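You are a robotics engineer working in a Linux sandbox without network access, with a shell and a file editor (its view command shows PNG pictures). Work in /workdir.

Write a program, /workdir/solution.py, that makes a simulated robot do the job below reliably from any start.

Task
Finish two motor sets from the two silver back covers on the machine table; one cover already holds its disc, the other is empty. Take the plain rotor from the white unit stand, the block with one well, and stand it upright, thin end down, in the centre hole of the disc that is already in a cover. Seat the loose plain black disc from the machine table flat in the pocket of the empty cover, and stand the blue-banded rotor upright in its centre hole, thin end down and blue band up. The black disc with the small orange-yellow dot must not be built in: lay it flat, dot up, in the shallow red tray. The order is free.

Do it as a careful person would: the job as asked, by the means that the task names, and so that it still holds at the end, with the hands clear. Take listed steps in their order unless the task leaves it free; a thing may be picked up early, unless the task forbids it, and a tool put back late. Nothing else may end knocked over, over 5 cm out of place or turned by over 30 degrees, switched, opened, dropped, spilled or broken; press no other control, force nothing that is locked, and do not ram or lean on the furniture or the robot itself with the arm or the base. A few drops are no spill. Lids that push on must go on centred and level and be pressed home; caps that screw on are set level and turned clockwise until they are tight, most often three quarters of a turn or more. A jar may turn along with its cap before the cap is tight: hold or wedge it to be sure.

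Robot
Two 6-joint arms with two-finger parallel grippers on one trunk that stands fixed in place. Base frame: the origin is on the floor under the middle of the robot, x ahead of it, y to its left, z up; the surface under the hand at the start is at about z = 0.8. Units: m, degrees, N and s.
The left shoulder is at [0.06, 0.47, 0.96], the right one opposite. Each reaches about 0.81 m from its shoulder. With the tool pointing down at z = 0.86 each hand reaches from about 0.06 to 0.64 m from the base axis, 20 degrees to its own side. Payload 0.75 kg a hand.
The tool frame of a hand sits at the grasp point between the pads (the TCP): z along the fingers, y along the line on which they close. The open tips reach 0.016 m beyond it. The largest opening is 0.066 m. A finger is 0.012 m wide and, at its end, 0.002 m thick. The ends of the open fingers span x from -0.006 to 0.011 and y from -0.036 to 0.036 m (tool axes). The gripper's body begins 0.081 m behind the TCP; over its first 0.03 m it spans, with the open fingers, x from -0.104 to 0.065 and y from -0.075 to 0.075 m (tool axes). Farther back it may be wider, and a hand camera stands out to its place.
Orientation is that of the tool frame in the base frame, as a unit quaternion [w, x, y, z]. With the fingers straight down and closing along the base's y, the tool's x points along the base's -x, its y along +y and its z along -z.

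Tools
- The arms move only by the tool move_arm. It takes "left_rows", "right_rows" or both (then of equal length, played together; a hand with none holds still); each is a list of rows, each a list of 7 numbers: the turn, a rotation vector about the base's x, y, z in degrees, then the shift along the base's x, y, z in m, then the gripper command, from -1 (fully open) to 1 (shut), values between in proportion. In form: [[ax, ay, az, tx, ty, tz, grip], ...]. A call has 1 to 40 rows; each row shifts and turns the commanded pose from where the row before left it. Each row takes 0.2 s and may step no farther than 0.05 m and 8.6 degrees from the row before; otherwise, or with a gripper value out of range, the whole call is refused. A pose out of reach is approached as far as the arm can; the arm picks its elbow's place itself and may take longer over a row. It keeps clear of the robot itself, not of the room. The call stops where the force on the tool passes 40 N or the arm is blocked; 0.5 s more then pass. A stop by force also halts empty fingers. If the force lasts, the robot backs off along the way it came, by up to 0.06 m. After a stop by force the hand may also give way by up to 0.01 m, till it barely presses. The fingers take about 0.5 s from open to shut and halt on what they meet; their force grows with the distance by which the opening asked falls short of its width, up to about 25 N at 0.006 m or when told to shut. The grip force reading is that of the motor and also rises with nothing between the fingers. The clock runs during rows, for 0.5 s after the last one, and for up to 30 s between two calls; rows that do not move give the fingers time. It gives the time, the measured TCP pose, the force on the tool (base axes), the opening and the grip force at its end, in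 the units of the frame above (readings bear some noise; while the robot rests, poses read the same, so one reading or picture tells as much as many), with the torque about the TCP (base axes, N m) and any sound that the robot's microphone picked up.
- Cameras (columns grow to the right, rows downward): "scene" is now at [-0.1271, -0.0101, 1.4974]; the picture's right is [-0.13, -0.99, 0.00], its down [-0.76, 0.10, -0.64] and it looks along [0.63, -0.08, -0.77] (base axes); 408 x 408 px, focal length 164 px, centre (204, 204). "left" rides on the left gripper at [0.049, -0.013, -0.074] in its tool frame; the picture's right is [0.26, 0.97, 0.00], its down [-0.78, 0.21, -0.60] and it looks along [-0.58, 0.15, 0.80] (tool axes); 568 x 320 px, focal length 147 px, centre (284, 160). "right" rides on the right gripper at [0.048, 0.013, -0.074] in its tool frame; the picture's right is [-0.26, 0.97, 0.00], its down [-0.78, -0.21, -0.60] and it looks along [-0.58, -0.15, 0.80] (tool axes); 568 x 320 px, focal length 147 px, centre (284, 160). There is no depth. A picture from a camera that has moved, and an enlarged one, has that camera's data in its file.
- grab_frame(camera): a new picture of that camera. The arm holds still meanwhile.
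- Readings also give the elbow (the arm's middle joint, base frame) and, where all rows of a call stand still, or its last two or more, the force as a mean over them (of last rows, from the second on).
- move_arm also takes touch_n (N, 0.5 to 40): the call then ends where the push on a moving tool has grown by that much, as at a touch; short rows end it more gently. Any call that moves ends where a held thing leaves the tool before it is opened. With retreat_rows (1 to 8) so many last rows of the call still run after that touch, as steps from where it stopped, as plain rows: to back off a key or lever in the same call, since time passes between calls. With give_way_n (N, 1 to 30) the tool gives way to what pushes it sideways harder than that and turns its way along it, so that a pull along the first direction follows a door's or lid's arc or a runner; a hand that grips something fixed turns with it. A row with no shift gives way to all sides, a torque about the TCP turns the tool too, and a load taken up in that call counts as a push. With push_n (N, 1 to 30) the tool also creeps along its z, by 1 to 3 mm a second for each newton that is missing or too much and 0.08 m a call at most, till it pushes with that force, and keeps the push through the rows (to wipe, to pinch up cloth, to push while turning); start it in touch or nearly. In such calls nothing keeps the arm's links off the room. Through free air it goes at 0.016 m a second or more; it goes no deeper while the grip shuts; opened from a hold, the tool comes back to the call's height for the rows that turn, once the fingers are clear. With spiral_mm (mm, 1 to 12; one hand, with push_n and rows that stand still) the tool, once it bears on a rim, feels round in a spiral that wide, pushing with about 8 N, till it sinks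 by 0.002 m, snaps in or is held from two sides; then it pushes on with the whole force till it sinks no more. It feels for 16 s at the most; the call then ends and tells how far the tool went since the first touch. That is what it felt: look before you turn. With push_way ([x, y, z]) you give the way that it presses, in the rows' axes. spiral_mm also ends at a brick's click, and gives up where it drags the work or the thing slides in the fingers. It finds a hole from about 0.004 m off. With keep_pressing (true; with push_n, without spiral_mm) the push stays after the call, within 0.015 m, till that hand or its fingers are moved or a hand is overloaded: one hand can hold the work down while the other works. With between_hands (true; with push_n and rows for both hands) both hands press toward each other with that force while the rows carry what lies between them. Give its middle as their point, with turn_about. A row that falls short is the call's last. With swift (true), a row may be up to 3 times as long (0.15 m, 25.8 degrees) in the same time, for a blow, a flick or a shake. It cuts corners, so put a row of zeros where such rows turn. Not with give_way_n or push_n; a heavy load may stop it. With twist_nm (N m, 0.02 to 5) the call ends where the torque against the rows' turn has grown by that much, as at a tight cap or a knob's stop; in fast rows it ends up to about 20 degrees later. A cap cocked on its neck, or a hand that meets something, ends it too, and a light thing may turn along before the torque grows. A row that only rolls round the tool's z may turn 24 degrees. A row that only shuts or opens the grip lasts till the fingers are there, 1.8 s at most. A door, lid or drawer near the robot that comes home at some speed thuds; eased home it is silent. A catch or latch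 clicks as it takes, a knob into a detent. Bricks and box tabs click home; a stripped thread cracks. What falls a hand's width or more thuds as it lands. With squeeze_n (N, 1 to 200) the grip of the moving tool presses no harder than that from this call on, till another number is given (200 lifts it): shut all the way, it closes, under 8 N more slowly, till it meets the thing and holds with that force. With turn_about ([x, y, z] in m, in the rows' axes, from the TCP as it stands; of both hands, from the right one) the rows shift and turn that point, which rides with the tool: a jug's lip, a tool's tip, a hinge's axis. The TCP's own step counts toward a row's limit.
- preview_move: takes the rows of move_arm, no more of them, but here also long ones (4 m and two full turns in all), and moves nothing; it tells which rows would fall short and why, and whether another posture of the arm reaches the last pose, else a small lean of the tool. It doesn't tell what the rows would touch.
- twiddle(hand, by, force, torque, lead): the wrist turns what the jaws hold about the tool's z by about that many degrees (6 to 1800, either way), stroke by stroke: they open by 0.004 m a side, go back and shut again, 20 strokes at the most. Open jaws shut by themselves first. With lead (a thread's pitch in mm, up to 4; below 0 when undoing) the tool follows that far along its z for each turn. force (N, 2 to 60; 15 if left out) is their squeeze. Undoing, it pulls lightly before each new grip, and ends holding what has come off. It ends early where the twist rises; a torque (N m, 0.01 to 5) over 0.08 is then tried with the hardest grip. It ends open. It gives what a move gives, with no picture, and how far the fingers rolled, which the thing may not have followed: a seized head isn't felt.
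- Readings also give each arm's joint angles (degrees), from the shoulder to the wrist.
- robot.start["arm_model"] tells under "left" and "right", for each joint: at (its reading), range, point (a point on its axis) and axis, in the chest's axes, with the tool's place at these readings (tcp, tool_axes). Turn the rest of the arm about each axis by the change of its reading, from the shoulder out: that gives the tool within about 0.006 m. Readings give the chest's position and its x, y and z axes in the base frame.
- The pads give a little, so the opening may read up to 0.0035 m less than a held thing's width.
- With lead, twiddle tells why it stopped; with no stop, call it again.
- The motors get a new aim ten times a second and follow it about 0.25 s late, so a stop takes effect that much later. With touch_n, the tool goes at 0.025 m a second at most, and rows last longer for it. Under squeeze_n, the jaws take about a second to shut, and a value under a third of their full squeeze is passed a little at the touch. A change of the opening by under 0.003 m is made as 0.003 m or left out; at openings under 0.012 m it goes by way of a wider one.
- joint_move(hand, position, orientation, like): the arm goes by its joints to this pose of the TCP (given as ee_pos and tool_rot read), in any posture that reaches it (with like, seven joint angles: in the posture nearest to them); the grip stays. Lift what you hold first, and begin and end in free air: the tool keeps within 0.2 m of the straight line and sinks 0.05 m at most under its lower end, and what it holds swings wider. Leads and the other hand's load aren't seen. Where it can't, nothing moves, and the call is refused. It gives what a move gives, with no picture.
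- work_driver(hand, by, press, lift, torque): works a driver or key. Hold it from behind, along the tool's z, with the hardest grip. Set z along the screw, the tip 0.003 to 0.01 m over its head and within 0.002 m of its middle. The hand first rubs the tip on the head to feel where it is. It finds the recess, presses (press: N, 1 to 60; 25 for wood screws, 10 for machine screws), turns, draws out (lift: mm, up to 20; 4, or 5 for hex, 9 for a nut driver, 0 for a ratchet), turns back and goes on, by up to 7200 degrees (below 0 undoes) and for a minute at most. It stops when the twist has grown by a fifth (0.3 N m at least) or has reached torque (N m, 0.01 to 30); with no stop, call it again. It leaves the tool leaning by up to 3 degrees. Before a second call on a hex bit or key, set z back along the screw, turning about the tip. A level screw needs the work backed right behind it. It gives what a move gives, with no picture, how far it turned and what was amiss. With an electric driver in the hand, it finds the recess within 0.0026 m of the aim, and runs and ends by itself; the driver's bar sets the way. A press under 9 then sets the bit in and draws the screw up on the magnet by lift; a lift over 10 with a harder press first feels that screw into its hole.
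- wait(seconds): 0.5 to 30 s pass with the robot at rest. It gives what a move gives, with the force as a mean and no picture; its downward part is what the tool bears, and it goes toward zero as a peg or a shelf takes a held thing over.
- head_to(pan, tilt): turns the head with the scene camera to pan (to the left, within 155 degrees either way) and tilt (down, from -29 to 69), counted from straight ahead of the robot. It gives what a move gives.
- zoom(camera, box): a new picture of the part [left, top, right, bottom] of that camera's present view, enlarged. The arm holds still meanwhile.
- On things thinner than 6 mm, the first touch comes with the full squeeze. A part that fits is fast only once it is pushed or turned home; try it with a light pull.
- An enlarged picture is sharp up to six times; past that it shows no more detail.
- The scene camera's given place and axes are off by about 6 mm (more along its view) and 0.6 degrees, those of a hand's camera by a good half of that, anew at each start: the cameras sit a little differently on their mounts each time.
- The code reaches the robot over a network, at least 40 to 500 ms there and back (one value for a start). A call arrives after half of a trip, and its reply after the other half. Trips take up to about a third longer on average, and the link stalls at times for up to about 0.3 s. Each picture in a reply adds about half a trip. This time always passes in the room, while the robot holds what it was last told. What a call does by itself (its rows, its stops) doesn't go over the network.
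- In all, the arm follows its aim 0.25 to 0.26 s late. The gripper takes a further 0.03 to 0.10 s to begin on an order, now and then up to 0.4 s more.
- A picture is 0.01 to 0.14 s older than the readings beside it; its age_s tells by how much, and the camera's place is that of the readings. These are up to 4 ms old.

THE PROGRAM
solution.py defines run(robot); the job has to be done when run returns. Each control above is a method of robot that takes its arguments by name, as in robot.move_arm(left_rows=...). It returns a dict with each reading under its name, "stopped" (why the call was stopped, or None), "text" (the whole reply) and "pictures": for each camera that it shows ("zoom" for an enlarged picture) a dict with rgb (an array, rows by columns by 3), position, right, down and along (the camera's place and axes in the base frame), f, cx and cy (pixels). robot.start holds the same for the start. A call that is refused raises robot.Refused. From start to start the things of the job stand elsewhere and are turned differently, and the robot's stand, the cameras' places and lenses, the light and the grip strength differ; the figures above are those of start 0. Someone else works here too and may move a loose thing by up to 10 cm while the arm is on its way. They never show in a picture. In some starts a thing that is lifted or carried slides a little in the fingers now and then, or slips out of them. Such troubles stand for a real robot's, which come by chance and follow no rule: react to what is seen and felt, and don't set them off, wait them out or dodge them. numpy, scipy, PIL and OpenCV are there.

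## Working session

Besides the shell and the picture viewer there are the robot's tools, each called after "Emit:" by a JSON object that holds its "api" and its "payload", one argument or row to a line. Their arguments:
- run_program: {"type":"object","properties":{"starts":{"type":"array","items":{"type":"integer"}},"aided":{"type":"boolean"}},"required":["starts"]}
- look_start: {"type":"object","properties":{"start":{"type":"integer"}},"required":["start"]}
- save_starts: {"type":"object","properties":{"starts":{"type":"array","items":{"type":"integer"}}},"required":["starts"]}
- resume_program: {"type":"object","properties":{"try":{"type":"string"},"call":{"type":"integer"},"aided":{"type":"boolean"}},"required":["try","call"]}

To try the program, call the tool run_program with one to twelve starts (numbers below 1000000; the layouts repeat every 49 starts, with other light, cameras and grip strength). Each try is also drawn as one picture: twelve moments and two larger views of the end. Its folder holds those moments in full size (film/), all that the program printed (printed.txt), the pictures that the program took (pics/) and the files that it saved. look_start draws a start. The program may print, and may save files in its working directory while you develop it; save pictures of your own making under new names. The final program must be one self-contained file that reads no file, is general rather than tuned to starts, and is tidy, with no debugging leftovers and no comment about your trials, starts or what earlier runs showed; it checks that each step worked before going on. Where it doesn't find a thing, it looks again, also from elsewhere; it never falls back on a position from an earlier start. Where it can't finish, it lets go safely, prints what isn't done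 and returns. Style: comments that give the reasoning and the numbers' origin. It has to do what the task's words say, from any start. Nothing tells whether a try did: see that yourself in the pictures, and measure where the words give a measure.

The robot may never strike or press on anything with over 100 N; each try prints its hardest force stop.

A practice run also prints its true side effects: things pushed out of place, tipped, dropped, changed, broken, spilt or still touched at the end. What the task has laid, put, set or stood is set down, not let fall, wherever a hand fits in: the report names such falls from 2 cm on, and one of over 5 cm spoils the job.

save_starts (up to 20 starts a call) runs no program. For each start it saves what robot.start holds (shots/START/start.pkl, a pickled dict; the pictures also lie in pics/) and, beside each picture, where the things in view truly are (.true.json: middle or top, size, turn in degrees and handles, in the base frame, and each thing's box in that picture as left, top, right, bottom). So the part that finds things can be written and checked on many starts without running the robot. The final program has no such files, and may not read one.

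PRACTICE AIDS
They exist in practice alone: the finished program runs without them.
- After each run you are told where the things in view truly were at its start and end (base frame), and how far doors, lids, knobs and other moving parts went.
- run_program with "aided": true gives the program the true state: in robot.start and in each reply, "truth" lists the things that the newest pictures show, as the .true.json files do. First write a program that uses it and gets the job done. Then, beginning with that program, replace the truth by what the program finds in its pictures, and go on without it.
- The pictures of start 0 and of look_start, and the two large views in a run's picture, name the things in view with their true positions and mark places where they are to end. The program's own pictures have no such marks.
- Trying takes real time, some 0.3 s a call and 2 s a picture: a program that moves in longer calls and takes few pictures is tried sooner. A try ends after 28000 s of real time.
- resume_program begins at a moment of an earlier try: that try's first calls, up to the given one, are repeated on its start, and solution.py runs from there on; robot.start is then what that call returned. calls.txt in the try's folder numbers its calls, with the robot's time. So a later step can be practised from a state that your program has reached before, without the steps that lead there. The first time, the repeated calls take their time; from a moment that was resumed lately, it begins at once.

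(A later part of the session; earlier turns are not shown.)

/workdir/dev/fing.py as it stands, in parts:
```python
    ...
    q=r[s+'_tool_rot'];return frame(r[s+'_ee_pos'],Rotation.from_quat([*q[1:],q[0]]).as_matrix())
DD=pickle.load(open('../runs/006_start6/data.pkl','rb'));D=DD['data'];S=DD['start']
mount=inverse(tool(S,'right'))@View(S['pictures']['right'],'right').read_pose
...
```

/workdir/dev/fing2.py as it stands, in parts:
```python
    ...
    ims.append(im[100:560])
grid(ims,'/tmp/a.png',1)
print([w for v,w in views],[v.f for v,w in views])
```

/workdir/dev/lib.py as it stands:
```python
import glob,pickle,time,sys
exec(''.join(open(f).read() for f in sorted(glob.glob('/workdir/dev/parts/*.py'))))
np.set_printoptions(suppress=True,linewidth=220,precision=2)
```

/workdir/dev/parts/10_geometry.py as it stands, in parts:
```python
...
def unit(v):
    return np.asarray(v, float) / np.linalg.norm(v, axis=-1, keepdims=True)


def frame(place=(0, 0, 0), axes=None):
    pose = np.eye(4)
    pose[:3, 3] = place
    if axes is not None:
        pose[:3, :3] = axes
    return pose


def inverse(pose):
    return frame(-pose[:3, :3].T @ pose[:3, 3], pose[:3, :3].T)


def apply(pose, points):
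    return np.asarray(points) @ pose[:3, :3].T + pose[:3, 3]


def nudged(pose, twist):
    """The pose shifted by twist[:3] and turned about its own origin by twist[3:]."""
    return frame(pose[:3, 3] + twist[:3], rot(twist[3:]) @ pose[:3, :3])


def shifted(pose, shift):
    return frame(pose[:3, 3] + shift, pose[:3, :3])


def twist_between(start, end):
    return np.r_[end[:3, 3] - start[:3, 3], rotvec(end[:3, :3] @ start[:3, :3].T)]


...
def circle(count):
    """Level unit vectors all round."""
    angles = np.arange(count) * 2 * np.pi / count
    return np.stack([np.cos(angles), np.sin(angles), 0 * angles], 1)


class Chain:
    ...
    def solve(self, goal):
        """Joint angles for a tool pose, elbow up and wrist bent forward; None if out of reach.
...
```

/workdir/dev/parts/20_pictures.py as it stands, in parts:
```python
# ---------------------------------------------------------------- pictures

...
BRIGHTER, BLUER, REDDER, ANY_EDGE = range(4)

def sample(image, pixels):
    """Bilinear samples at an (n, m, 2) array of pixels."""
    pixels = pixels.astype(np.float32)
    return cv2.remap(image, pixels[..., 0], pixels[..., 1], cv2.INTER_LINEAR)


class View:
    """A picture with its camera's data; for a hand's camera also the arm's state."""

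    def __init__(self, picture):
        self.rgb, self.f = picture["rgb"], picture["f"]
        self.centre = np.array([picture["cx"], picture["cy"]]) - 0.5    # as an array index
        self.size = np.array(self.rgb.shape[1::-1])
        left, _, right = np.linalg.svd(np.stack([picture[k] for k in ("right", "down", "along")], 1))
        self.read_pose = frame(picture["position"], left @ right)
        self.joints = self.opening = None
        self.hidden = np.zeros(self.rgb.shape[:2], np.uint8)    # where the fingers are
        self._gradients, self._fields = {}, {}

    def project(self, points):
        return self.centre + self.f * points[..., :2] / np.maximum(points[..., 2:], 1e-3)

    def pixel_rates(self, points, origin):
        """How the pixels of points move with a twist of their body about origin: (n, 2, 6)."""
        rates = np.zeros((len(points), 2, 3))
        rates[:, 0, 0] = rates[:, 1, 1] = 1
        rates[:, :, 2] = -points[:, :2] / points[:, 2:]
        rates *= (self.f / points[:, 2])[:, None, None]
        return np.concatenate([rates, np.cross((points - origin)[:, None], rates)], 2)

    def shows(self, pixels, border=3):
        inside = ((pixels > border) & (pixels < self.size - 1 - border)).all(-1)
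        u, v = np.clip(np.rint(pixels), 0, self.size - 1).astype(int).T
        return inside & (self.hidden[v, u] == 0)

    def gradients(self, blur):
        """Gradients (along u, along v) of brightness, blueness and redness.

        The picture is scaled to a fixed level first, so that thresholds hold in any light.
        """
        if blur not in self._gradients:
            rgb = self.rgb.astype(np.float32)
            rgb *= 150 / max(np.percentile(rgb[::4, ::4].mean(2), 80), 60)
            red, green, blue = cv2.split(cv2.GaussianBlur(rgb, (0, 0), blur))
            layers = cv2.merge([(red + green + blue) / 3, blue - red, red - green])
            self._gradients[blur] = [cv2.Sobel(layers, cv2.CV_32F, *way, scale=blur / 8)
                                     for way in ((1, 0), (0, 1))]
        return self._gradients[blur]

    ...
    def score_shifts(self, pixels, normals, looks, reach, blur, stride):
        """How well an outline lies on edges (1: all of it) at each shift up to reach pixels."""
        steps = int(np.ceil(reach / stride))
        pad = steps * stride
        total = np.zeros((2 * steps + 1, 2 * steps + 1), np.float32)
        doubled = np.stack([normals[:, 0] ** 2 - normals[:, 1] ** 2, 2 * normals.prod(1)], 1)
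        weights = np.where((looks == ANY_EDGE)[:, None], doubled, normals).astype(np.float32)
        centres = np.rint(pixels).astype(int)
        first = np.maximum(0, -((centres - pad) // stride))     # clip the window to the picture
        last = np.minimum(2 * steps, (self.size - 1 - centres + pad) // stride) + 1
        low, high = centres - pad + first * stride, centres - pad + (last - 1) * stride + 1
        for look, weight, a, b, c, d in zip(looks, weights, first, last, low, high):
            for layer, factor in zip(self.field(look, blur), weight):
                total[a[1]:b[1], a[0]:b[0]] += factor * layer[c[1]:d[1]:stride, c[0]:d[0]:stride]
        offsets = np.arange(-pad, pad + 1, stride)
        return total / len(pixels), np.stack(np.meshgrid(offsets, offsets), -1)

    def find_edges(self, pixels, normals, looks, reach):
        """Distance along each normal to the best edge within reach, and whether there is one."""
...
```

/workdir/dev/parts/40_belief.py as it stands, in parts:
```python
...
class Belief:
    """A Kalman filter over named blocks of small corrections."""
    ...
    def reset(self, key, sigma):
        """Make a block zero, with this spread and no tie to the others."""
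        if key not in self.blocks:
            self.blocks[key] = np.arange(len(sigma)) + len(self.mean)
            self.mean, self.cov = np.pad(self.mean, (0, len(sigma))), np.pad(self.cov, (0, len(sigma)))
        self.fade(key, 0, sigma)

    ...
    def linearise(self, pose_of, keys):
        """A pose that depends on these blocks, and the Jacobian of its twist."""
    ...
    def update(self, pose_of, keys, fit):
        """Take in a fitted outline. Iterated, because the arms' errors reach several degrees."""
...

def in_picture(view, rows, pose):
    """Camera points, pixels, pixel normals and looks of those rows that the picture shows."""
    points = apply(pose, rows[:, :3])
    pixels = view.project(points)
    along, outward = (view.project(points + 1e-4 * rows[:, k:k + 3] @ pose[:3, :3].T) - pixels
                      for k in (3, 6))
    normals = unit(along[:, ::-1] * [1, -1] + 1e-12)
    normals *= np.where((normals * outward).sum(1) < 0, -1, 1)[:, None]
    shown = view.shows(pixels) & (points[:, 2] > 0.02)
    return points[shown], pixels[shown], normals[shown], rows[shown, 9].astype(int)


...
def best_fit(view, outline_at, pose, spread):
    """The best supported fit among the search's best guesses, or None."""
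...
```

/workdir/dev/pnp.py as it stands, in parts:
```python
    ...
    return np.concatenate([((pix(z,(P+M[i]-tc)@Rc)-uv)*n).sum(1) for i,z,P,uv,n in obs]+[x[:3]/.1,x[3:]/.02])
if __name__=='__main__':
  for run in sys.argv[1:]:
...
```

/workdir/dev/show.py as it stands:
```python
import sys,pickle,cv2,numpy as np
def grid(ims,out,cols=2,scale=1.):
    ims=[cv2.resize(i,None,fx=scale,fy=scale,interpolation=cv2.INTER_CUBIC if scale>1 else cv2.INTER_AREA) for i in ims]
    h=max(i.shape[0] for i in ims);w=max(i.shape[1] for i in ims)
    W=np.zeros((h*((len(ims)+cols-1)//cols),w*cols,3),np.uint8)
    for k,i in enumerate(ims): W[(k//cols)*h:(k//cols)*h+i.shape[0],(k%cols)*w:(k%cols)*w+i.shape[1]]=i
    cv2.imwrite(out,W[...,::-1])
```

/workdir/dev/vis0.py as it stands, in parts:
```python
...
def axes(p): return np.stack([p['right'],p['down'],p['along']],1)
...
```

```bash
cd /workdir/dev; python3 - <<'E'
s=open('parts/20_pictures.py').read()
s=s.replace('''        self.joints = self.opening = None
''','''        # Scaled to a fixed level, so that thresholds hold in any light.
        self.level = 150 / max(np.percentile(self.rgb[::4, ::4].mean(2), 80), 60)
''')
s=s.replace('''    """A picture with its camera's data; for a hand's camera also the arm's state."""''','''    """A picture with its camera's data."""''')
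s=s.replace('''        """Gradients (along u, along v) of brightness, blueness and redness.

        The picture is scaled to a fixed level first, so that thresholds hold in any light.
        """
''','''        """Gradients (along u, along v) of brightness, blueness and redness."""
''')
s=s.replace('''            rgb = self.rgb.astype(np.float32)
            rgb *= 150 / max(np.percentile(rgb[::4, ::4].mean(2), 80), 60)
''','''            rgb = (self.rgb * self.level).astype(np.float32)
''')
s=s.replace('''    def gradients(self, blur):''','''    def share(self, colour, points):
        """What share of the points that show has this colour."""
        pixels = self.project(points)
        u, v = np.rint(pixels[self.shows(pixels)]).astype(int).T
        return COLOURS[colour](*(self.rgb[v, u] * self.level).T).mean() if len(u) else 0.0

    def gradients(self, blur):''')
s=s.replace('''

def sample(image''','''
# Colours at the level of View, where the table is at about 150; wide enough for a colour cast.
COLOURS = {
    "black": lambda r, g, b: r + g + b < 3 * 65,
    "bright": lambda r, g, b: r + g + b > 3 * 100,
    "red": lambda r, g, b: r > 1.35 * g + 5,
    "blue": lambda r, g, b: (b > 1.35 * r + 12) & (b > 1.08 * g),
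    "yellow": lambda r, g, b: (r > 1.3 * b + 25) & (g > b + 15),
}


def sample(image''')
open('parts/20_pictures.py','w').write(s)
E
cat > parts/30_shapes.py <<'E'
# ---------------------------------------------------------------- shapes
# The parts' sizes were measured on enlarged pictures. An outline is a table with one row per
# edge point: place (3), tangent (3), direction in which the look grows (3), look (1).

def edge_rows(points, tangents, outward, look):
    rows = np.empty((len(points), 10))
    rows[:, :3], rows[:, 3:6], rows[:, 6:9], rows[:, 9] = points, tangents, outward, look
    return rows


def ring(radius, height, count, look, sign=1):
    outward = circle(count)
    tangents = outward[:, [1, 0, 2]] * [-1, 1, 0]
    return edge_rows(radius * outward + height * UP, tangents, sign * outward, look)


def segment(start, end, count, outward, look):
    points = start + (np.arange(count)[:, None] + 0.5) / count * (end - start)
    return edge_rows(points, unit(end - start), outward, look)


def prism_rim(corners, height, look):
    """Top rim of an upright prism, its corners given counterclockwise; a point every 7 mm."""
    corners = np.c_[corners, np.full(len(corners), height)]
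    return np.vstack([segment(a, b, round(np.linalg.norm(b - a) / (7 * MM)), unit(np.cross(b - a, UP)), look)
                      for a, b in zip(corners, np.roll(corners, -1, 0))])


def facing(rim, eye):
    """Which rows of an upright wall's rim lie on the side toward the eye."""
    return ((eye - rim[:, :3])[:, :2] * rim[:, 6:8]).sum(1) > 0


def wall_outline(rim, depth, eye):
    """Outline of an upright body from its top rim: the near side shows the foot instead."""
    rim = rim.copy()
    rim[facing(rim, eye), 2] -= depth
    return rim


def rectangle(half_x, half_y):
    return np.array([[half_x, half_y], [-half_x, half_y], [-half_x, -half_y], [half_x, -half_y]])


def patch(radii, height):
    """Points on level rings, where a colour is looked for."""
    return np.vstack([radius * MM * circle(60) + height * UP for radius in radii])


def behind(cylinders, points, eye):
    """Which points are hidden from the eye by coaxial cylinders (bottom, top, radius)."""
    ray = eye - points + 1e-9
    a, b = (ray[:, :2] ** 2).sum(1), (ray[:, :2] * points[:, :2]).sum(1)
    hidden = np.zeros(len(points), bool)
    for bottom, top, radius in cylinders:
        slack = 0.2 * MM        # so that a body does not hide its own outline
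        square = b ** 2 - a * ((points[:, :2] ** 2).sum(1) - (radius - slack) ** 2)
        root = np.sqrt(np.maximum(square, 0))
        ends = (np.array([[bottom + slack], [top - slack]]) - points[:, 2]) / ray[:, 2]
        enter = np.maximum(np.maximum((-b - root) / a, ends.min(0)), 0)
        hidden |= (square > 0) & (enter < np.minimum(np.minimum((root - b) / a, ends.max(0)), 1))
    return hidden


def gap_from(*beyond):
    """Distance from a body, given how far points lie beyond its bounds; negative inside."""
    beyond = np.column_stack(beyond)
    return np.linalg.norm(np.maximum(beyond, 0), axis=1) + np.minimum(beyond.max(1), 0)


class Shape:
    """cylinders hide what is behind them; colour is found at the points of spots; yaws is
    how many turns a search tries, spread over the angle after which the shape repeats."""

    cylinders, colour, spots, yaws = [], None, None, [0.0]

    @classmethod
    def gap(cls, points):
        radii, z = np.hypot(points[:, 0], points[:, 1]), points[:, 2]
        return np.min([gap_from(radii - radius, np.maximum(bottom - z, z - top))
                       for bottom, top, radius in cls.cylinders], 0)

    @classmethod
    def surface(cls):
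        """Spheres (x, y, z, radius) that stand for the shape when it is carried."""
        return np.vstack([np.c_[radius * circle(12) + z * UP, np.zeros(12)]
                          for bottom, top, radius in cls.cylinders for z in (bottom, top)])


class Disc(Shape):
    """Black disc with a bright hub. Its origin is the middle of its top face."""

    RADIUS, THICKNESS, HUB = 29.5 * MM, 9 * MM, 9 * MM
    cylinders = [(-THICKNESS, 0, RADIUS)]
    colour, spots = "black", patch(range(12, 28, 2), 0)
    rim, hub = ring(RADIUS, 0, 64, BRIGHTER), ring(HUB, 0, 40, BRIGHTER, -1)
    resting = frame((0, 0, TABLE_Z + THICKNESS))

    @classmethod
    def outline(cls, eye):
        return np.vstack([wall_outline(cls.rim, cls.THICKNESS, eye), cls.hub])


class SeatedDisc(Disc):
    """In a pocket only the far rim stands out, against the pocket's wall."""

    @classmethod
    def outline(cls, eye):
        return np.vstack([cls.rim[cls.rim[:, 6:8] @ unit(eye[:2]) < -0.5], cls.hub])


class Cover(Shape):
    """Square cover with cut corners, a round boss and a pocket. Origin: the middle of its foot."""

    HALF, CORNER, PLATE, TOP = 40 * MM, 29 * MM, 22 * MM, 24 * MM
    FLOOR, POCKET, MOUTH = 13 * MM, 31.5 * MM, 33 * MM
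    yaws, resting = np.arange(0, 90, 15) * DEG, frame((0, 0, TABLE_Z))
    rim = prism_rim([(HALF, CORNER), (CORNER, HALF), (-CORNER, HALF), (-HALF, CORNER), (-HALF, -CORNER),
                     (-CORNER, -HALF), (CORNER, -HALF), (HALF, -CORNER)], PLATE, ANY_EDGE)
    mouth = ring(MOUTH, TOP, 32, ANY_EDGE)
    seat = frame((0, 0, FLOOR + Disc.THICKNESS))

    @classmethod
    def outline(cls, eye):
        return np.vstack([wall_outline(cls.rim, cls.PLATE, eye), cls.rim[facing(cls.rim, eye)], cls.mouth])

    @classmethod
    def gap(cls, points):
        across = np.abs(points[:, :2])
        corner = (across.sum(1) - cls.HALF - cls.CORNER) / np.sqrt(2)
        return gap_from(np.maximum(across.max(1) - cls.HALF, corner), points[:, 2] - cls.TOP)


class EmptyCover(Cover):
    """The bearing on the pocket's floor is matt: hole, light ring, dark seal, light ring."""

    bearing = np.vstack([ring(radius * MM, Cover.FLOOR, 24, BRIGHTER, sign)
                         for radius, sign in ((7.0, 1), (9.3, -1), (12.1, 1))])

    @classmethod
    def outline(cls, eye):
        points = cls.bearing[:, :3]
        at_mouth = points + (eye - points) * (cls.TOP - cls.FLOOR) / (eye[2] - cls.FLOOR)
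        return np.vstack([super().outline(eye), cls.bearing[np.hypot(*at_mouth[:, :2].T) < cls.POCKET]])


class Rotor(Shape):
    """Stepped steel shaft. Origin: the middle of its thick body; z points from the thin end."""

    FOOT, RADIUS = -67 * MM, 20 * MM
    cylinders = (np.array([(0, 24, 6), (24, 30, 8.5), (30, 36, 12), (36, 98, 20), (98, 104, 11),
                           (104, 160, 9.5)]) * MM + [FOOT, FOOT, 0])
    yaws, resting = np.arange(0, 360, 7.5) * DEG, frame((0, 0, TABLE_Z + RADIUS), rot([0, np.pi / 2, 0]))
    # The chamfered foot, two steps, the body's ends and its seam, the chamfered top.
    rims = np.vstack([ring(radius * MM, (height - 67) * MM, count, ANY_EDGE) for height, radius, count in (
        (0, 5, 16), (24, 8.5, 12), (30, 12, 12), (36, 20, 32), (67, 20, 24), (98, 20, 32), (160, 8.5, 12))])
    flank = np.vstack([segment(np.array([radius, 0, bottom + MM]), np.array([radius, 0, top - MM]), count, UP, 0)
                       for (bottom, top, radius), count in zip(cylinders, (12, 2, 2, 18, 1, 12))])

    @classmethod
    def outline(cls, eye):
        radii, heights = cls.flank[:, :1], cls.flank[:, 2:3]
        grazing = np.arccos(np.minimum(radii / np.hypot(eye[0], eye[1]), 1))
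        rows = [cls.rims]
        for angles in (bearing(eye) - grazing, bearing(eye) + grazing):     # where the sight grazes it
            outward = np.c_[np.cos(angles), np.sin(angles), 0 * angles]
            rows.append(edge_rows(radii * outward + heights * UP, UP, outward, ANY_EDGE))
        return np.vstack(rows)


class BlueRotor(Rotor):
    BAND = Rotor.FOOT + 108 * MM, Rotor.FOOT + 118.5 * MM
    colour, spots = "blue", patch([3], np.mean(BAND))
    band = np.vstack([ring(9.6 * MM, height, 24, BLUER) for height in BAND])
    band[:, 6:9] = np.repeat([UP, -UP], 24, 0)

    @classmethod
    def outline(cls, eye):
        return np.vstack([super().outline(eye), cls.band])


class Stand(Shape):
    """White block with the well in its middle. Origin: the middle of its foot."""

    HALF, TOP = 55 * MM, 68 * MM
    cylinders = [(0, TOP, HALF)]
    colour, spots = "bright", patch([35, 45], TOP)
    yaws, resting = np.arange(0, 90, 10) * DEG, frame((0, 0, TABLE_Z))
    rim = prism_rim(rectangle(HALF, HALF), TOP, ANY_EDGE)
    seat = frame((0, 0, TOP + 31 * MM))     # the rotor's body, 62 mm long, rests on the top

    @classmethod
    def outline(cls, eye):
        return np.vstack([wall_outline(cls.rim, cls.TOP, eye), cls.rim[facing(cls.rim, eye)]])

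    @classmethod
    def gap(cls, points):
        return gap_from(np.abs(points[:, :2]) - cls.HALF, points[:, 2] - cls.TOP)


class Tray(Shape):
    """Shallow red tray. Origin: the middle of its foot."""

    HALF, TOP, FLOOR, WALL = np.array([80, 75]) * MM, 30 * MM, 3 * MM, 4 * MM
    colour, spots = "red", patch([20, 40, 60], 10 * MM)
    yaws, resting = np.arange(0, 180, 10) * DEG, frame((0, 0, TABLE_Z))
    rim = prism_rim(rectangle(*HALF), TOP, REDDER)
    rim = rim[(np.abs(rim[:, :2]) < HALF - 10 * MM).any(1)]     # the corners are round

    @classmethod
    def outline(cls, eye):
        return wall_outline(cls.rim, cls.TOP, eye) * ([1] * 6 + [-1] * 3 + [1])

    @classmethod
    def gap(cls, points):
        beyond = gap_from(np.abs(points[:, :2]) - cls.HALF)
        return gap_from(np.maximum(beyond, -beyond - cls.WALL), points[:, 2] - cls.TOP)


class Gripper:
    """The hand in its tool frame; a finger's y counts outward from its pad."""

    TIP, TIP_X = 15.5 * MM, (-4 * MM, 6.4 * MM)
    # The three straight edges of a fingertip that the hand's camera sees, and their outsides.
    EDGES = np.array([[(6.44, 2.09, 15), (10.34, 10.77, -5), (1, 0, 0)],
                      [(5, 0, 15.42), (-2.5, 0, 15.5), (0, -0.5, 1)],
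                      [(-3.96, 0.11, 14), (-11.4, 2.14, -6), (-1, -0.5, 0)]]) * MM
    TAPER = np.array([[(-4, 0, 15.5), (-4, 2, 15.5), (6.4, 2, 15.5), (6.4, 0, 15.5)],
                      [(-27, 4, -55), (-27, 30, -55), (20, 31, -55), (20, 4, -55)]]) * MM
    # Spheres of 12 mm that fill the body, the bracket behind it and the camera.
    BODY = np.array([(*point, 12) for point in itertools.chain(
        itertools.product((-23, 0, 23), range(-63, 64, 21), (-87, -105, -122)),
        itertools.product((-92, -70, -48), (-18, 0, 18), (-97, -122)),
        itertools.product((40, 54), (-15, 0, 15), (-78, -95)))]) * MM

    @staticmethod
    def on_both(points, opening):
        return [(points + [0, opening / 2, 0]) * [1, side, 1] for side in (1, -1)]

    @classmethod
    def outline(cls, opening):
        return np.vstack([segment(*(line + [0, opening / 2, 0]) * [1, side, 1], 10, outward * [1, side, 1], BRIGHTER)
                          for side in (1, -1) for line, outward in zip(cls.EDGES[:, :2], cls.EDGES[:, 2])])

    @classmethod
    def fingers(cls, opening):
        """Points along the fingers' edges, as spheres of no size."""
        shares = np.array([0, 0.06, 0.12, 0.2, 0.3, 0.4, 0.55, 0.7, 0.85, 1])[:, None, None]
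        corners = cls.TAPER[0] + shares * (cls.TAPER[1] - cls.TAPER[0])
        points = np.concatenate([corners, (corners + np.roll(corners, 1, 1)) / 2]).reshape(-1, 3)
        return np.pad(np.vstack(cls.on_both(points, opening)), ((0, 0), (0, 1)))


E
cat > parts/60_world.py <<'E'
# ---------------------------------------------------------------- seeing the things

def spreads(shift_mm, turn_degrees):
    """Spread of a twist: three shifts and three turns, each given once for all or singly."""
    return np.r_[np.ones(3) * shift_mm * MM, np.ones(3) * turn_degrees * DEG]


class Thing:
    """A part with its pose, on the table or in a hand. Its correction is in its own axes."""

    def __init__(self, belief, name, shape):
        self.belief, self.name, self.shape = belief, name, shape
        self.base = self.holder = None      # no base: its place is not known

    def put(self, pose, sigma, holder=None):
        self.base, self.holder = inverse(holder.tool) @ pose if holder else pose, holder
        self.belief.reset(self.name, sigma)

    @property
    def local(self):
        twist = self.belief[self.name]
        return self.base @ frame(twist[:3], rot(twist[3:]))

    @property
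    def pose(self):
        return self.holder.tool @ self.local if self.holder else self.local

    @property
    def place(self):
        return self.pose[:3, 3]

    def sliding(self, shift_mm, turn_degrees):
        """Spread of a move over the table, in the thing's axes."""
        upward = np.abs(self.pose[2, :3]).round()
        return spreads(shift_mm * (1 - upward), turn_degrees * upward)


class Eye:
    """A camera; it takes enlarged pictures of given places."""

    def __init__(self, robot, belief, arm=None):
        self.robot, self.belief, self.arm = robot, belief, arm
        self.name = arm.side if arm else "scene"
        self.whole = View(robot.start["pictures"][self.name])
        self.keys = arm.keys if arm else ["scene"]
        if not arm:
            belief.reset("scene", spreads((6, 6, 10), 0.6))     # as the task states

    @property
    def pose(self):
        if self.arm:
            return self.arm.tool @ self.arm.camera_in_tool
        twist = self.belief["scene"]
        return self.whole.read_pose @ frame(twist[:3], rot(twist[3:]))

    def bounds(self, points):
        """Corners of the part of the whole picture in which these points lie."""
        pixels = np.clip(self.whole.project(apply(inverse(self.pose), points)), 0, self.whole.size)
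        return pixels.min(0), pixels.max(0)

    def zoom(self, corner, size):
        return self.robot.zoom(camera=self.name, box=np.r_[corner, corner + size].tolist())["pictures"]["zoom"]

    def masked(self, picture):
        view = View(picture)
        if self.arm:
            for finger in Gripper.on_both(Gripper.TAPER.reshape(-1, 3), self.arm.opening):
                pixels = view.project(apply(inverse(self.arm.camera_in_tool), finger))
                hull = cv2.convexHull(np.rint(pixels).astype(np.int32))
                cv2.fillConvexPoly(view.hidden, hull, 1)
                cv2.polylines(view.hidden, [hull], True, 1, thickness=9)
        return view

    def close_up(self, points, margin):
        """The points with a margin (px of the whole picture), enlarged six times at the most."""
        low, high = self.bounds(points)
        size = self.whole.size * np.clip(((high - low + 2 * margin) / self.whole.size).max(), 1 / 6, 1)
        return self.masked(self.zoom(np.clip((low + high - size) / 2, 0, self.whole.size - size), size))

    def panorama(self, points):
        """Enlarged tiles joined to one picture; each is scaled to the whole picture's exposure."""
        size = self.whole.size // (2 if self.arm else 6)
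        low, high = self.bounds(points)
        counts = np.clip(np.ceil((high - low) / size), 1, self.whole.size // size).astype(int)
        first = np.clip((low + high - counts * size) // 2, 0, self.whole.size - counts * size).astype(int)
        whole = self.robot.grab_frame(camera=self.name)["pictures"][self.name]["rgb"]
        corners = [first + size * [i, j] for j in range(counts[1]) for i in range(counts[0])]
        tiles = [self.zoom(corner, size) for corner in corners]
        parts = [tile["rgb"] * whole[v:v + size[1], u:u + size[0]].mean() / tile["rgb"].mean()
                 for tile, (u, v) in zip(tiles, corners)]
        rows = [np.hstack(parts[k:k + counts[0]]) for k in range(0, len(parts), counts[0])]
        return self.masked({**tiles[0], "rgb": np.vstack(rows).astype(np.float32)})


class World:
    """The arms, the cameras and the things, and all looking."""

    # The part of the table that is searched: what the hands can reach, in cells of 12 cm.
    CELLS = np.array(list(itertools.product(np.arange(0.27, 0.8, 0.12), np.arange(-0.48, 0.49, 0.12), [0])))

    def __init__(self, robot):
        self.belief = belief = Belief()
        self.arms = [Arm(robot, belief, side) for side in ("right", "left")]
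        self.eyes = {arm: Eye(robot, belief, arm) for arm in [None] + self.arms}
        self.things = [Thing(belief, name, shape) for name, shape in (
            ("stand", Stand), ("tray", Tray), ("filled cover", Cover), ("empty cover", EmptyCover),
            ("built-in disc", SeatedDisc), ("plain disc", Disc), ("dotted disc", Disc),
            ("plain rotor", Rotor), ("blue-banded rotor", BlueRotor))]
        (self.stand, self.tray, self.filled_cover, self.empty_cover, self.built_in_disc,
         self.plain_disc, self.dotted_disc, self.plain_rotor, self.blue_rotor) = self.things

    def known(self, *left_out):
        return [thing for thing in self.things if thing.base is not None and thing not in left_out]

    def outline_of(self, thing):
        """A function that gives, for a pose before a camera, the rows that nothing hides."""
        screens = [(np.eye(4), thing.shape.cylinders)]
        screens += [(inverse(other.pose) @ thing.pose, other.shape.cylinders) for other in self.known(thing)
                    if len(other.shape.cylinders) and np.linalg.norm(other.place - thing.place) < 0.25]

        def outline_at(pose):
            eye = inverse(pose)[:3, 3]
            rows = thing.shape.outline(eye)
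            for into, cylinders in screens:
                rows = rows[~behind(cylinders, apply(into, rows[:, :3]), apply(into, eye))]
            return rows
        return outline_at

    def expect(self, eye, thing):
        """The thing's pose before a camera: as a function of the belief, its blocks, and its spread."""
        def pose_of():
            return inverse(eye.pose) @ thing.pose
        keys = list(dict.fromkeys(eye.keys + [thing.name] + (thing.holder.keys if thing.holder else [])))
        jacobian = self.belief.linearise(pose_of, keys)[1]
        return pose_of, keys, jacobian @ self.belief.cov @ jacobian.T

    def match(self, view, eye, thing):
        """The thing's outline fitted near where it is believed to be, or None if it is not there."""
        pose_of, _, spread = self.expect(eye, thing)
        fit = best_fit(view, self.outline_of(thing), pose_of(), spread)
        if fit is None or fit.support < 0.5 or fit.surprise > 5.5:
            return None
        shape = thing.shape
        return fit if not shape.colour or view.share(shape.colour, apply(fit.pose, shape.spots)) > 0.5 else None

    def measure(self, view, eye, thing):
        fit = self.match(view, eye, thing)
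        if fit:
            self.belief.update(*self.expect(eye, thing)[:2], fit)
        return fit

    def sweep(self, view, eye, shape):
        """Poses on the table at which the picture looks like the shape, the likeliest first."""
        camera, found = eye.pose, []
        for cell, yaw in itertools.product(self.CELLS, shape.yaws):
            pose = inverse(camera) @ frame(cell, rot(yaw * UP)) @ shape.resting
            eye_place = inverse(pose)[:3, 3]
            rows = shape.outline(eye_place)
            rows = rows[~behind(shape.cylinders, rows[:, :3], eye_place)][::2]
            _, pixels, normals, looks = in_picture(view, rows, pose, anywhere=True)
            if pose[2, 3] < 0.1 or len(pixels) < len(rows):
                continue
            per_metre = view.f / pose[2, 3]
            scores, shifts = view.score_shifts(pixels, normals, looks, 0.07 * per_metre, 2.5, 3)
            best = np.unravel_index(scores.argmax(), scores.shape)
            rates = view.pixel_rates(pose[None, :3, 3], pose[:3, 3])[0, :, :3] @ camera[:2, :3].T
            pose = shifted(camera @ pose, np.r_[np.linalg.solve(rates, shifts[best]), 0])
            if not shape.colour or view.share(shape.colour, apply(inverse(camera) @ pose, shape.spots)) > 0.5:
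                found.append((scores[best], pose))
        distinct = []
        for _, pose in sorted(found, key=lambda entry: -entry[0]):
            if len(distinct) < 8 and all(np.linalg.norm((pose - other)[:3, 3]) > 0.02 for other in distinct):
                distinct.append(pose)
        return distinct


E
python3 - <<'E'
s=open('/workdir/dev/parts/40_belief.py').read()
s=s.replace("def in_picture(view, rows, pose):","def in_picture(view, rows, pose, anywhere=False):")
s=s.replace("shown = view.shows(pixels) & (points[:, 2] > 0.02)","shown = (view.shows(pixels) | anywhere) & (points[:, 2] > 0.02)")
open('/workdir/dev/parts/40_belief.py','w').write(s)
s=open('/workdir/dev/parts/20_pictures.py').read()
s=s.replace("""        for look, weight, a, b, c, d in zip(looks, weights, first, last, low, high):
""","""        for look, weight, a, b, c, d in itertools.compress(zip(looks, weights, first, last, low, high),
                                                           (last > first).all(1)):
""")
open('/workdir/dev/parts/20_pictures.py','w').write(s)
E
cat > off.py <<'E'
from lib import *
class Fake:
    def __init__(s,start): s.start=start
def pano(D):
    n=D['n'];t=D['tiles'];w=D['pic'];parts=[]
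    for z in t:
        u=int(round(204-z['cx']/6));v=int(round(204-z['cy']/6))
        parts.append(z['rgb']*w['rgb'][v:v+68,u:u+68].mean()/z['rgb'].mean())
    return View({**t[0],'rgb':np.vstack([np.hstack(parts[k:k+n[0]]) for k in range(0,len(parts),n[0])]).astype(np.float32)})
def overlay(view,items,scale=1):
    im=np.clip(view.rgb,0,255).astype(np.uint8).copy()
    if scale!=1: im=cv2.resize(im,None,fx=scale,fy=scale,interpolation=cv2.INTER_CUBIC)
    for pix,c in items:
        for p in pix: cv2.circle(im,tuple(np.rint((p+.5)*scale-.5).astype(int).tolist()),1,c,-1)
    return im
if __name__=='__main__':
  for run in sys.argv[1:]:
    D=pickle.load(open(f'../runs/{run}/data.pkl','rb'));v=pano(D);W=World(Fake(D['start']));eye=W.eyes[None];items=[]
    for th in (W.stand,W.tray,W.filled_cover,W.empty_cover,W.plain_disc,W.blue_rotor,W.plain_rotor):
        t=time.time();c=W.sweep(v,eye,th.shape);print(th.name,'%.1f s'%(time.time()-t))
        for p in c[:4]:
            th.put(p,np.zeros(6));th.put(p,th.sliding(5,6));pose_of,_,sp=W.expect(eye,th)
            f=best_fit(v,W.outline_of(th),pose_of(),sp)
            if f:
                P=eye.pose@f.pose;print('   ',p[:3,3]*1e3,P[:3,3]*1e3,'sup %.2f sur %.1f'%(f.support,f.surprise),'%.1f'%(time.time()-t))
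                if f.support>.5: items.append((in_picture(v,W.outline_of(th)(f.pose),f.pose)[1],(255,0,255)))
        th.base=None
    cv2.imwrite('/tmp/a.png',overlay(v,items)[:,:,::-1])
E
python3 off.py 009_start1
```

```text
stand 0.5 s
    [480.4  13.9 800. ] [483.26  12.77 798.53] sup 0.91 sur 1.1 0.8
    [ 629.42 -482.91  800.  ] [ 647.48 -490.35  787.52] sup 0.53 sur 2.3 1.0
    [563.66 161.49 800.  ] [550.95 153.1  812.11] sup 0.39 sur 2.5 1.2
    [ 602.19 -482.09  800.  ] [ 647.47 -490.4   787.66] sup 0.55 sur 5.0 1.4
tray 0.6 s
    [ 748.71 -271.28  800.  ] [ 736.48 -268.86  809.64] sup 0.74 sur 2.7 0.8
    [ 728.32 -269.54  800.  ] [ 767.05 -270.19  786.12] sup 1.00 sur 4.4 0.9
    [ 702.01 -271.82  800.  ] [ 742.36 -269.99  805.2 ] sup 0.74 sur 3.6 1.1
    [ 756.76 -300.52  800.  ] [ 743.27 -269.76  804.41] sup 0.79 sur 4.6 1.2
filled cover 0.2 s
    [415.03 172.08 800.  ] [431.15 181.29 784.12] sup 0.73 sur 2.9 0.4
    [ 460.9 -101.2  800. ] [ 456.8  -101.06  807.54] sup 0.63 sur 1.2 0.5
    [436.68 -98.29 800.  ] [ 453.74 -100.67  810.35] sup 0.62 sur 3.7 0.7
    [557.54 139.22 800.  ] [560.85 143.82 800.29] sup 0.33 sur 0.8 0.9
empty cover 0.3 s
    [ 462.16 -100.29  800.  ] [ 482.32 -104.69  781.09] sup 0.79 sur 2.8 0.5
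    [404.77 171.75 800.  ] [419.54 178.27 796.63] sup 0.34 sur 1.9 0.7
    [642.84 144.27 800.  ] [642.01 145.83 801.36] sup 0.23 sur 1.4 0.8
    [425.02 181.09 800.  ] [425.05 179.59 800.74] sup 0.41 sur 0.6 1.1
plain disc 0.0 s
    [324.54  49.21 809.  ] [326.47  50.05 809.58] sup 1.00 sur 0.2 0.2
    [ 310.37 -149.7   809.  ] [ 312.38 -149.62  809.42] sup 1.00 sur 0.4 0.3
    [656.73 392.81 809.  ] [659.4  397.9  807.79] sup 0.21 sur 0.6 0.4
    [658.31 271.35 809.  ] [650.11 299.36 816.01] sup 0.14 sur 2.1 0.4
blue-banded rotor 3.8 s
    [576.91 254.66 820.  ] [573.66 257.82 826.02] sup 0.20 sur 0.8 4.1
    [ 449.83 -295.79  820.  ] [ 450.44 -306.49  815.69] sup 0.72 sur 1.8 4.4
    [575.87 345.86 820.  ] [568.92 338.04 826.08] sup 0.26 sur 3.2 4.8
    [595.59 262.5  820.  ] [589.8  257.45 829.21] sup 0.28 sur 1.3 5.1
plain rotor 2.5 s
    [ 442.76 -303.38  820.  ] [ 451.64 -307.31  814.06] sup 0.54 sur 1.2 2.7
    [ 468.97 -292.79  820.  ] [ 451.87 -307.47  813.83] sup 0.54 sur 2.6 2.9
    [ 772.97 -173.68  820.  ] [ 763.8  -175.79  815.31] sup 0.48 sur 0.9 3.1
    [ 682.01 -433.13  820.  ] [ 690.85 -431.91  824.77] sup 0.37 sur 0.8 3.3
```

```bash
cd /workdir/dev; cat > t6.py <<'E'
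from off import *
from show import grid
DD=pickle.load(open('../runs/006_start6/data.pkl','rb'));D=DD['data'];S=DD['start']
print({k:list(v.keys()) for k,v in list(D.items())[:1]},list(D))
Z=lambda a:rot(a*DEG*UP)
ims=[]
for key,side,name,pose in [('cov1','right','empty_cover',frame((.453,-.163,.8),Z(16))),('cov2','right','empty_cover',frame((.453,-.163,.8),Z(16))),('cov3','right','empty_cover',frame((.453,-.163,.8),Z(16))),('covA1','left','filled_cover',frame((.415,.23,.8),Z(0))),('covA2','left','filled_cover',frame((.415,.23,.8),Z(0))),('blue1','right','blue_rotor',frame((.455-.013,-.2525,.82),rot([0,np.pi/2,0])))]:
    d=D[key];W=World(Fake(S));arm=W.arms[side=='left'];eye=W.eyes[arm]
    arm.joints=arm.chain.solve(View(d['pic']).read_pose@inverse(arm.mount));th=getattr(W,name);th.put(pose,spreads(1,.5))
    v=eye.masked(d['zs'][0]);pose_of,_,sp=W.expect(eye,th);t=time.time()
    f=best_fit(v,W.outline_of(th),pose_of(),sp)
    print(key,v.f,f.support,f.surprise,f.count,twist_between(pose_of(),f.pose)/np.repeat([MM,DEG],3),'%.2f'%(time.time()-t))
    v.rgb=v.rgb*(1-.3*v.hidden[...,None]*np.array([1,0,1]))
    ims.append(overlay(v,[(in_picture(v,W.outline_of(th)(f.pose),f.pose)[1],(255,0,0))],1.5))
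grid(ims,'/tmp/a.png',2)
E
python3 t6.py
```

```text
{'disc1': ['pic', 'zs', 'p', 'R', 'q', 'side']} ['disc1', 'disc2', 'disc3', 'cov1', 'cov2', 'cov3', 'blue1', 'blue2', 'grip-1', 'grip-0.2', 'grip0.5', 'grip1', 'covA1', 'covA2', 'rot1']
cov1 367.7 0.8541666666666666 1.705221164195749 123 [-3.24  1.88  9.99 -0.04 -0.77 -1.45] 0.47
cov2 367.7 0.8389261744966443 2.1159786920523502 125 [-0.37 -2.21  6.75  0.69 -0.47 -3.1 ] 0.46
cov3 367.7 0.8057553956834532 2.070104053380245 112 [ 4.6  -6.57  1.07  3.65  1.63 -1.21] 0.51
covA1 367.7 0.7625 2.2707351665689566 61 [ 0.17 -2.29  6.19  2.11 -0.76 -3.37] 0.27
covA2 367.7 0.5441176470588235 2.2895783530287783 37 [ 9.25 -2.29  5.95 -0.52  3.03 -0.96] 0.26
blue1 294.2 0.7790697674418605 0.5262640314189299 134 [-2.06 -3.17  1.26  0.71  0.   -1.11] 0.93
```

View /tmp/a.png

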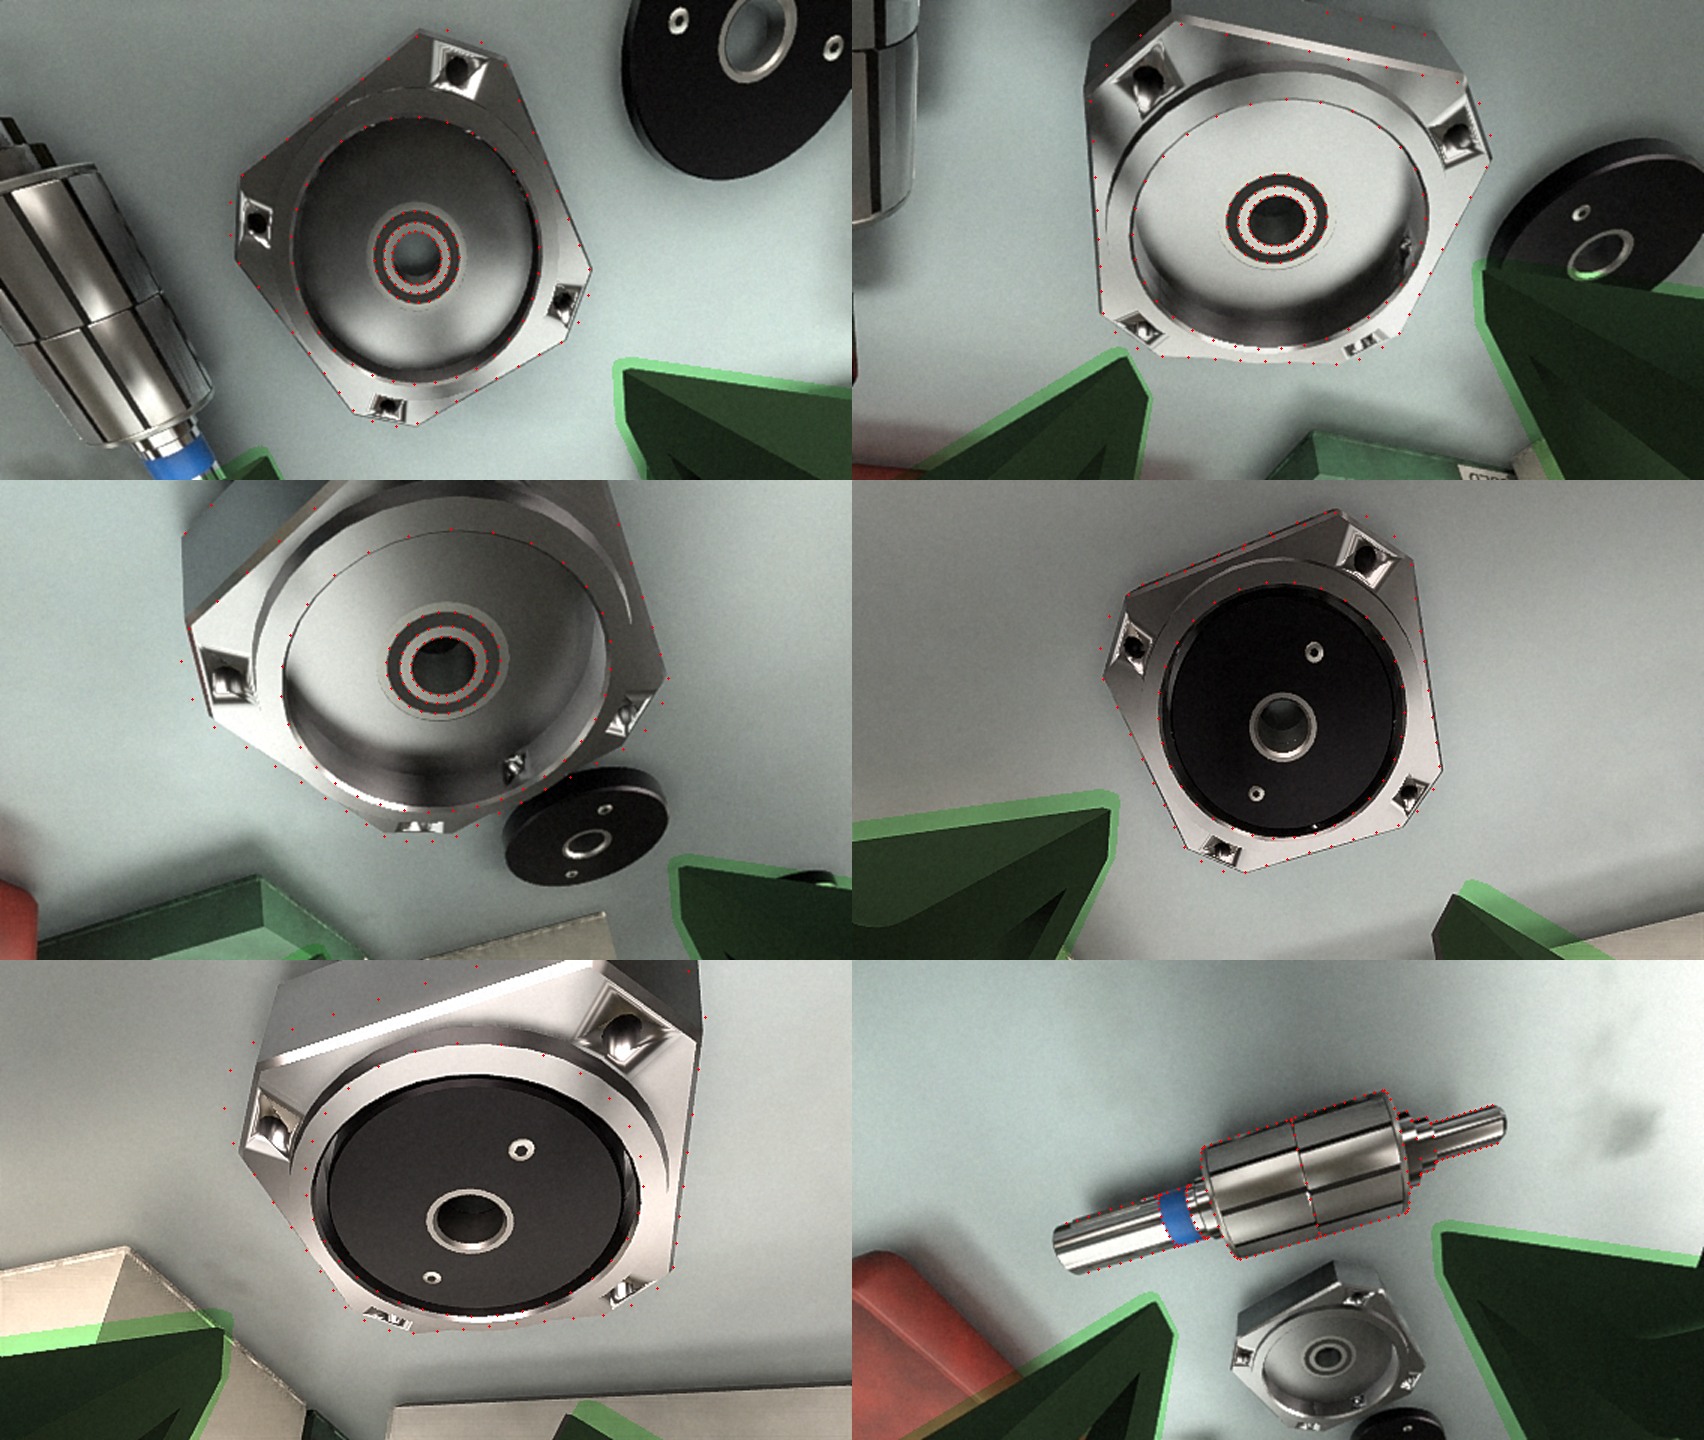

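```bash
cd /workdir/dev; cat > t7.py <<'E'
from off import *
from show import grid
from scipy.optimize import least_squares
DD=pickle.load(open('../runs/006_start6/data.pkl','rb'));D=DD['data'];S=DD['start']
Z=lambda a:rot(a*DEG*UP)
def oct(H,C): return np.array([(H,C),(C,H),(-C,H),(-H,C),(-H,-C),(-C,-H),(C,-H),(H,-C)])
def rim(H,C,z):
    c=np.c_[oct(H,C),np.full(8,z)]*MM
    return np.vstack([segment(a,b,n,unit(np.cross(b-a,UP)),ANY_EDGE) for a,b,n in zip(c,np.roll(c,-1,0),(4,12)*4)])
names='C plate ch boss mouth pocket pz r1 r2 r3 floor'.split()
x0=np.array([27.3,19.5,1,37.5,32.5,31.5,23,7,9.3,12.1,13])
def model(x,eye,empty):
    C,pl,ch,boss,mouth,pock,pz,r1,r2,r3,fl=x
    a=rim(40,C,pl);f=facing(rim(40,27,20),eye);foot=rim(40,C,0)
    th=ring(1,0,48,0)[:,6:8]@unit(eye[:2])
    parts=[a[~f],foot[f],a[f],ring(boss*MM,24*MM,48,ANY_EDGE),ring(mouth*MM,24*MM,48,ANY_EDGE)]
    if empty: parts+=[ring(r*MM,fl*MM,32,BRIGHTER,s) for r,s in((r1,1),(r2,-1),(r3,1))]
    else: parts+=[ring(9*MM,22*MM,48,BRIGHTER,-1)]
    return np.vstack(parts),np.concatenate([[k]*len(p) for k,p in enumerate(parts)])
V=[]
for key,side,name,pose in [('cov1','right','empty_cover',frame((.453,-.163,.8),Z(16))),('cov2','right','empty_cover',frame((.453,-.163,.8),Z(16))),('cov3','right','empty_cover',frame((.453,-.163,.8),Z(16))),('covA1','left','filled_cover',frame((.415,.23,.8),Z(0))),('covA2','left','filled_cover',frame((.415,.23,.8),Z(0)))]:
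    d=D[key];W=World(Fake(S));arm=W.arms[side=='left'];eye=W.eyes[arm]
    arm.joints=arm.chain.solve(View(d['pic']).read_pose@inverse(arm.mount));th=getattr(W,name);th.put(pose,spreads(1,.5))
    v=eye.masked(d['zs'][0]);pose_of,_,sp=W.expect(eye,th);em=side=='right'
    f=best_fit(v,lambda p:model(x0,inverse(p)[:3,3],em)[0],pose_of(),sp);print(f.support)
    V.append([v,f.pose,em])
x=x0.copy();U=np.repeat([MM,DEG],3)
for reach in (5,4,3,2,2):
    obs=[]
    for v,P,em in V:
        e=inverse(P)[:3,3];r,k=model(x,e,em);_,p,n,l=in_picture(v,r,P,True)
        o,f=v.find_edges(p,n,l,reach);obs.append((p+n*o[:,None],n,f&v.shows(p),e,k))
    def res(y):
        out=[]
        for i,((v,P,em),(t,n,f,e,k)) in enumerate(zip(V,obs)):
            p=v.project(apply(nudged(P,y[11+6*i:17+6*i]*U),model(y[:11],e,em)[0][:,:3]));out.append(((p-t)*n).sum(1)[f])
        return np.r_[np.concatenate(out)/.4,(y[:11]-x0)/2]
    s=least_squares(res,np.r_[x,np.zeros(30)],loss='cauchy');x=s.x[:11]
    for i in range(5): V[i][1]=nudged(V[i][1],s.x[11+6*i:17+6*i]*U)
    print(dict(zip(names,x.round(2).tolist())),np.median(abs(s.fun))*.4)
K=np.concatenate([o[4][o[2]] for o in obs]);KA=np.concatenate([o[4] for o in obs]);r=s.fun[:len(K)]*.4
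for k in range(8): print(k,(K==k).sum(),(KA==k).sum(),np.median(abs(r[K==k])).round(2),(abs(r[K==k])<1).mean().round(2))
ims=[]
for v,P,em in V[1:]:
    ims.append(overlay(v,[(in_picture(v,model(x,inverse(P)[:3,3],em)[0],P)[1],(255,0,0))],2)[:,170:950])
grid(ims,'/tmp/a.png',2)
E
python3 t7.py
```

```text
0.77734375
0.7756653992395437
0.7449392712550608
0.7863636363636364
0.7272727272727273
{'C': 26.17, 'plate': 19.88, 'ch': 1.0, 'boss': 37.0, 'mouth': 32.61, 'pocket': 31.5, 'pz': 23.0, 'r1': 6.81, 'r2': 9.19, 'r3': 11.91, 'floor': 12.67} 0.24298583979248192
{'C': 26.1, 'plate': 19.99, 'ch': 1.0, 'boss': 36.92, 'mouth': 32.65, 'pocket': 31.5, 'pz': 23.0, 'r1': 6.8, 'r2': 9.18, 'r3': 11.91, 'floor': 12.73} 0.22449100754995197
{'C': 26.12, 'plate': 20.04, 'ch': 1.0, 'boss': 36.91, 'mouth': 32.67, 'pocket': 31.5, 'pz': 23.0, 'r1': 6.8, 'r2': 9.18, 'r3': 11.9, 'floor': 12.77} 0.2179111541158105
{'C': 26.12, 'plate': 20.05, 'ch': 1.0, 'boss': 36.91, 'mouth': 32.68, 'pocket': 31.5, 'pz': 23.0, 'r1': 6.8, 'r2': 9.17, 'r3': 11.9, 'floor': 12.77} 0.19616178145235116
{'C': 26.12, 'plate': 20.04, 'ch': 1.0, 'boss': 36.91, 'mouth': 32.68, 'pocket': 31.5, 'pz': 23.0, 'r1': 6.8, 'r2': 9.17, 'r3': 11.9, 'floor': 12.77} 0.19149202520208264
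0 232 260 0.33 0.85
1 15 60 0.09 0.8
2 45 60 0.14 0.98
3 125 240 0.25 0.94
4 204 240 0.25 0.94
5 192 192 0.12 1.0
6 96 96 0.19 1.0
7 96 96 0.13 1.0
```

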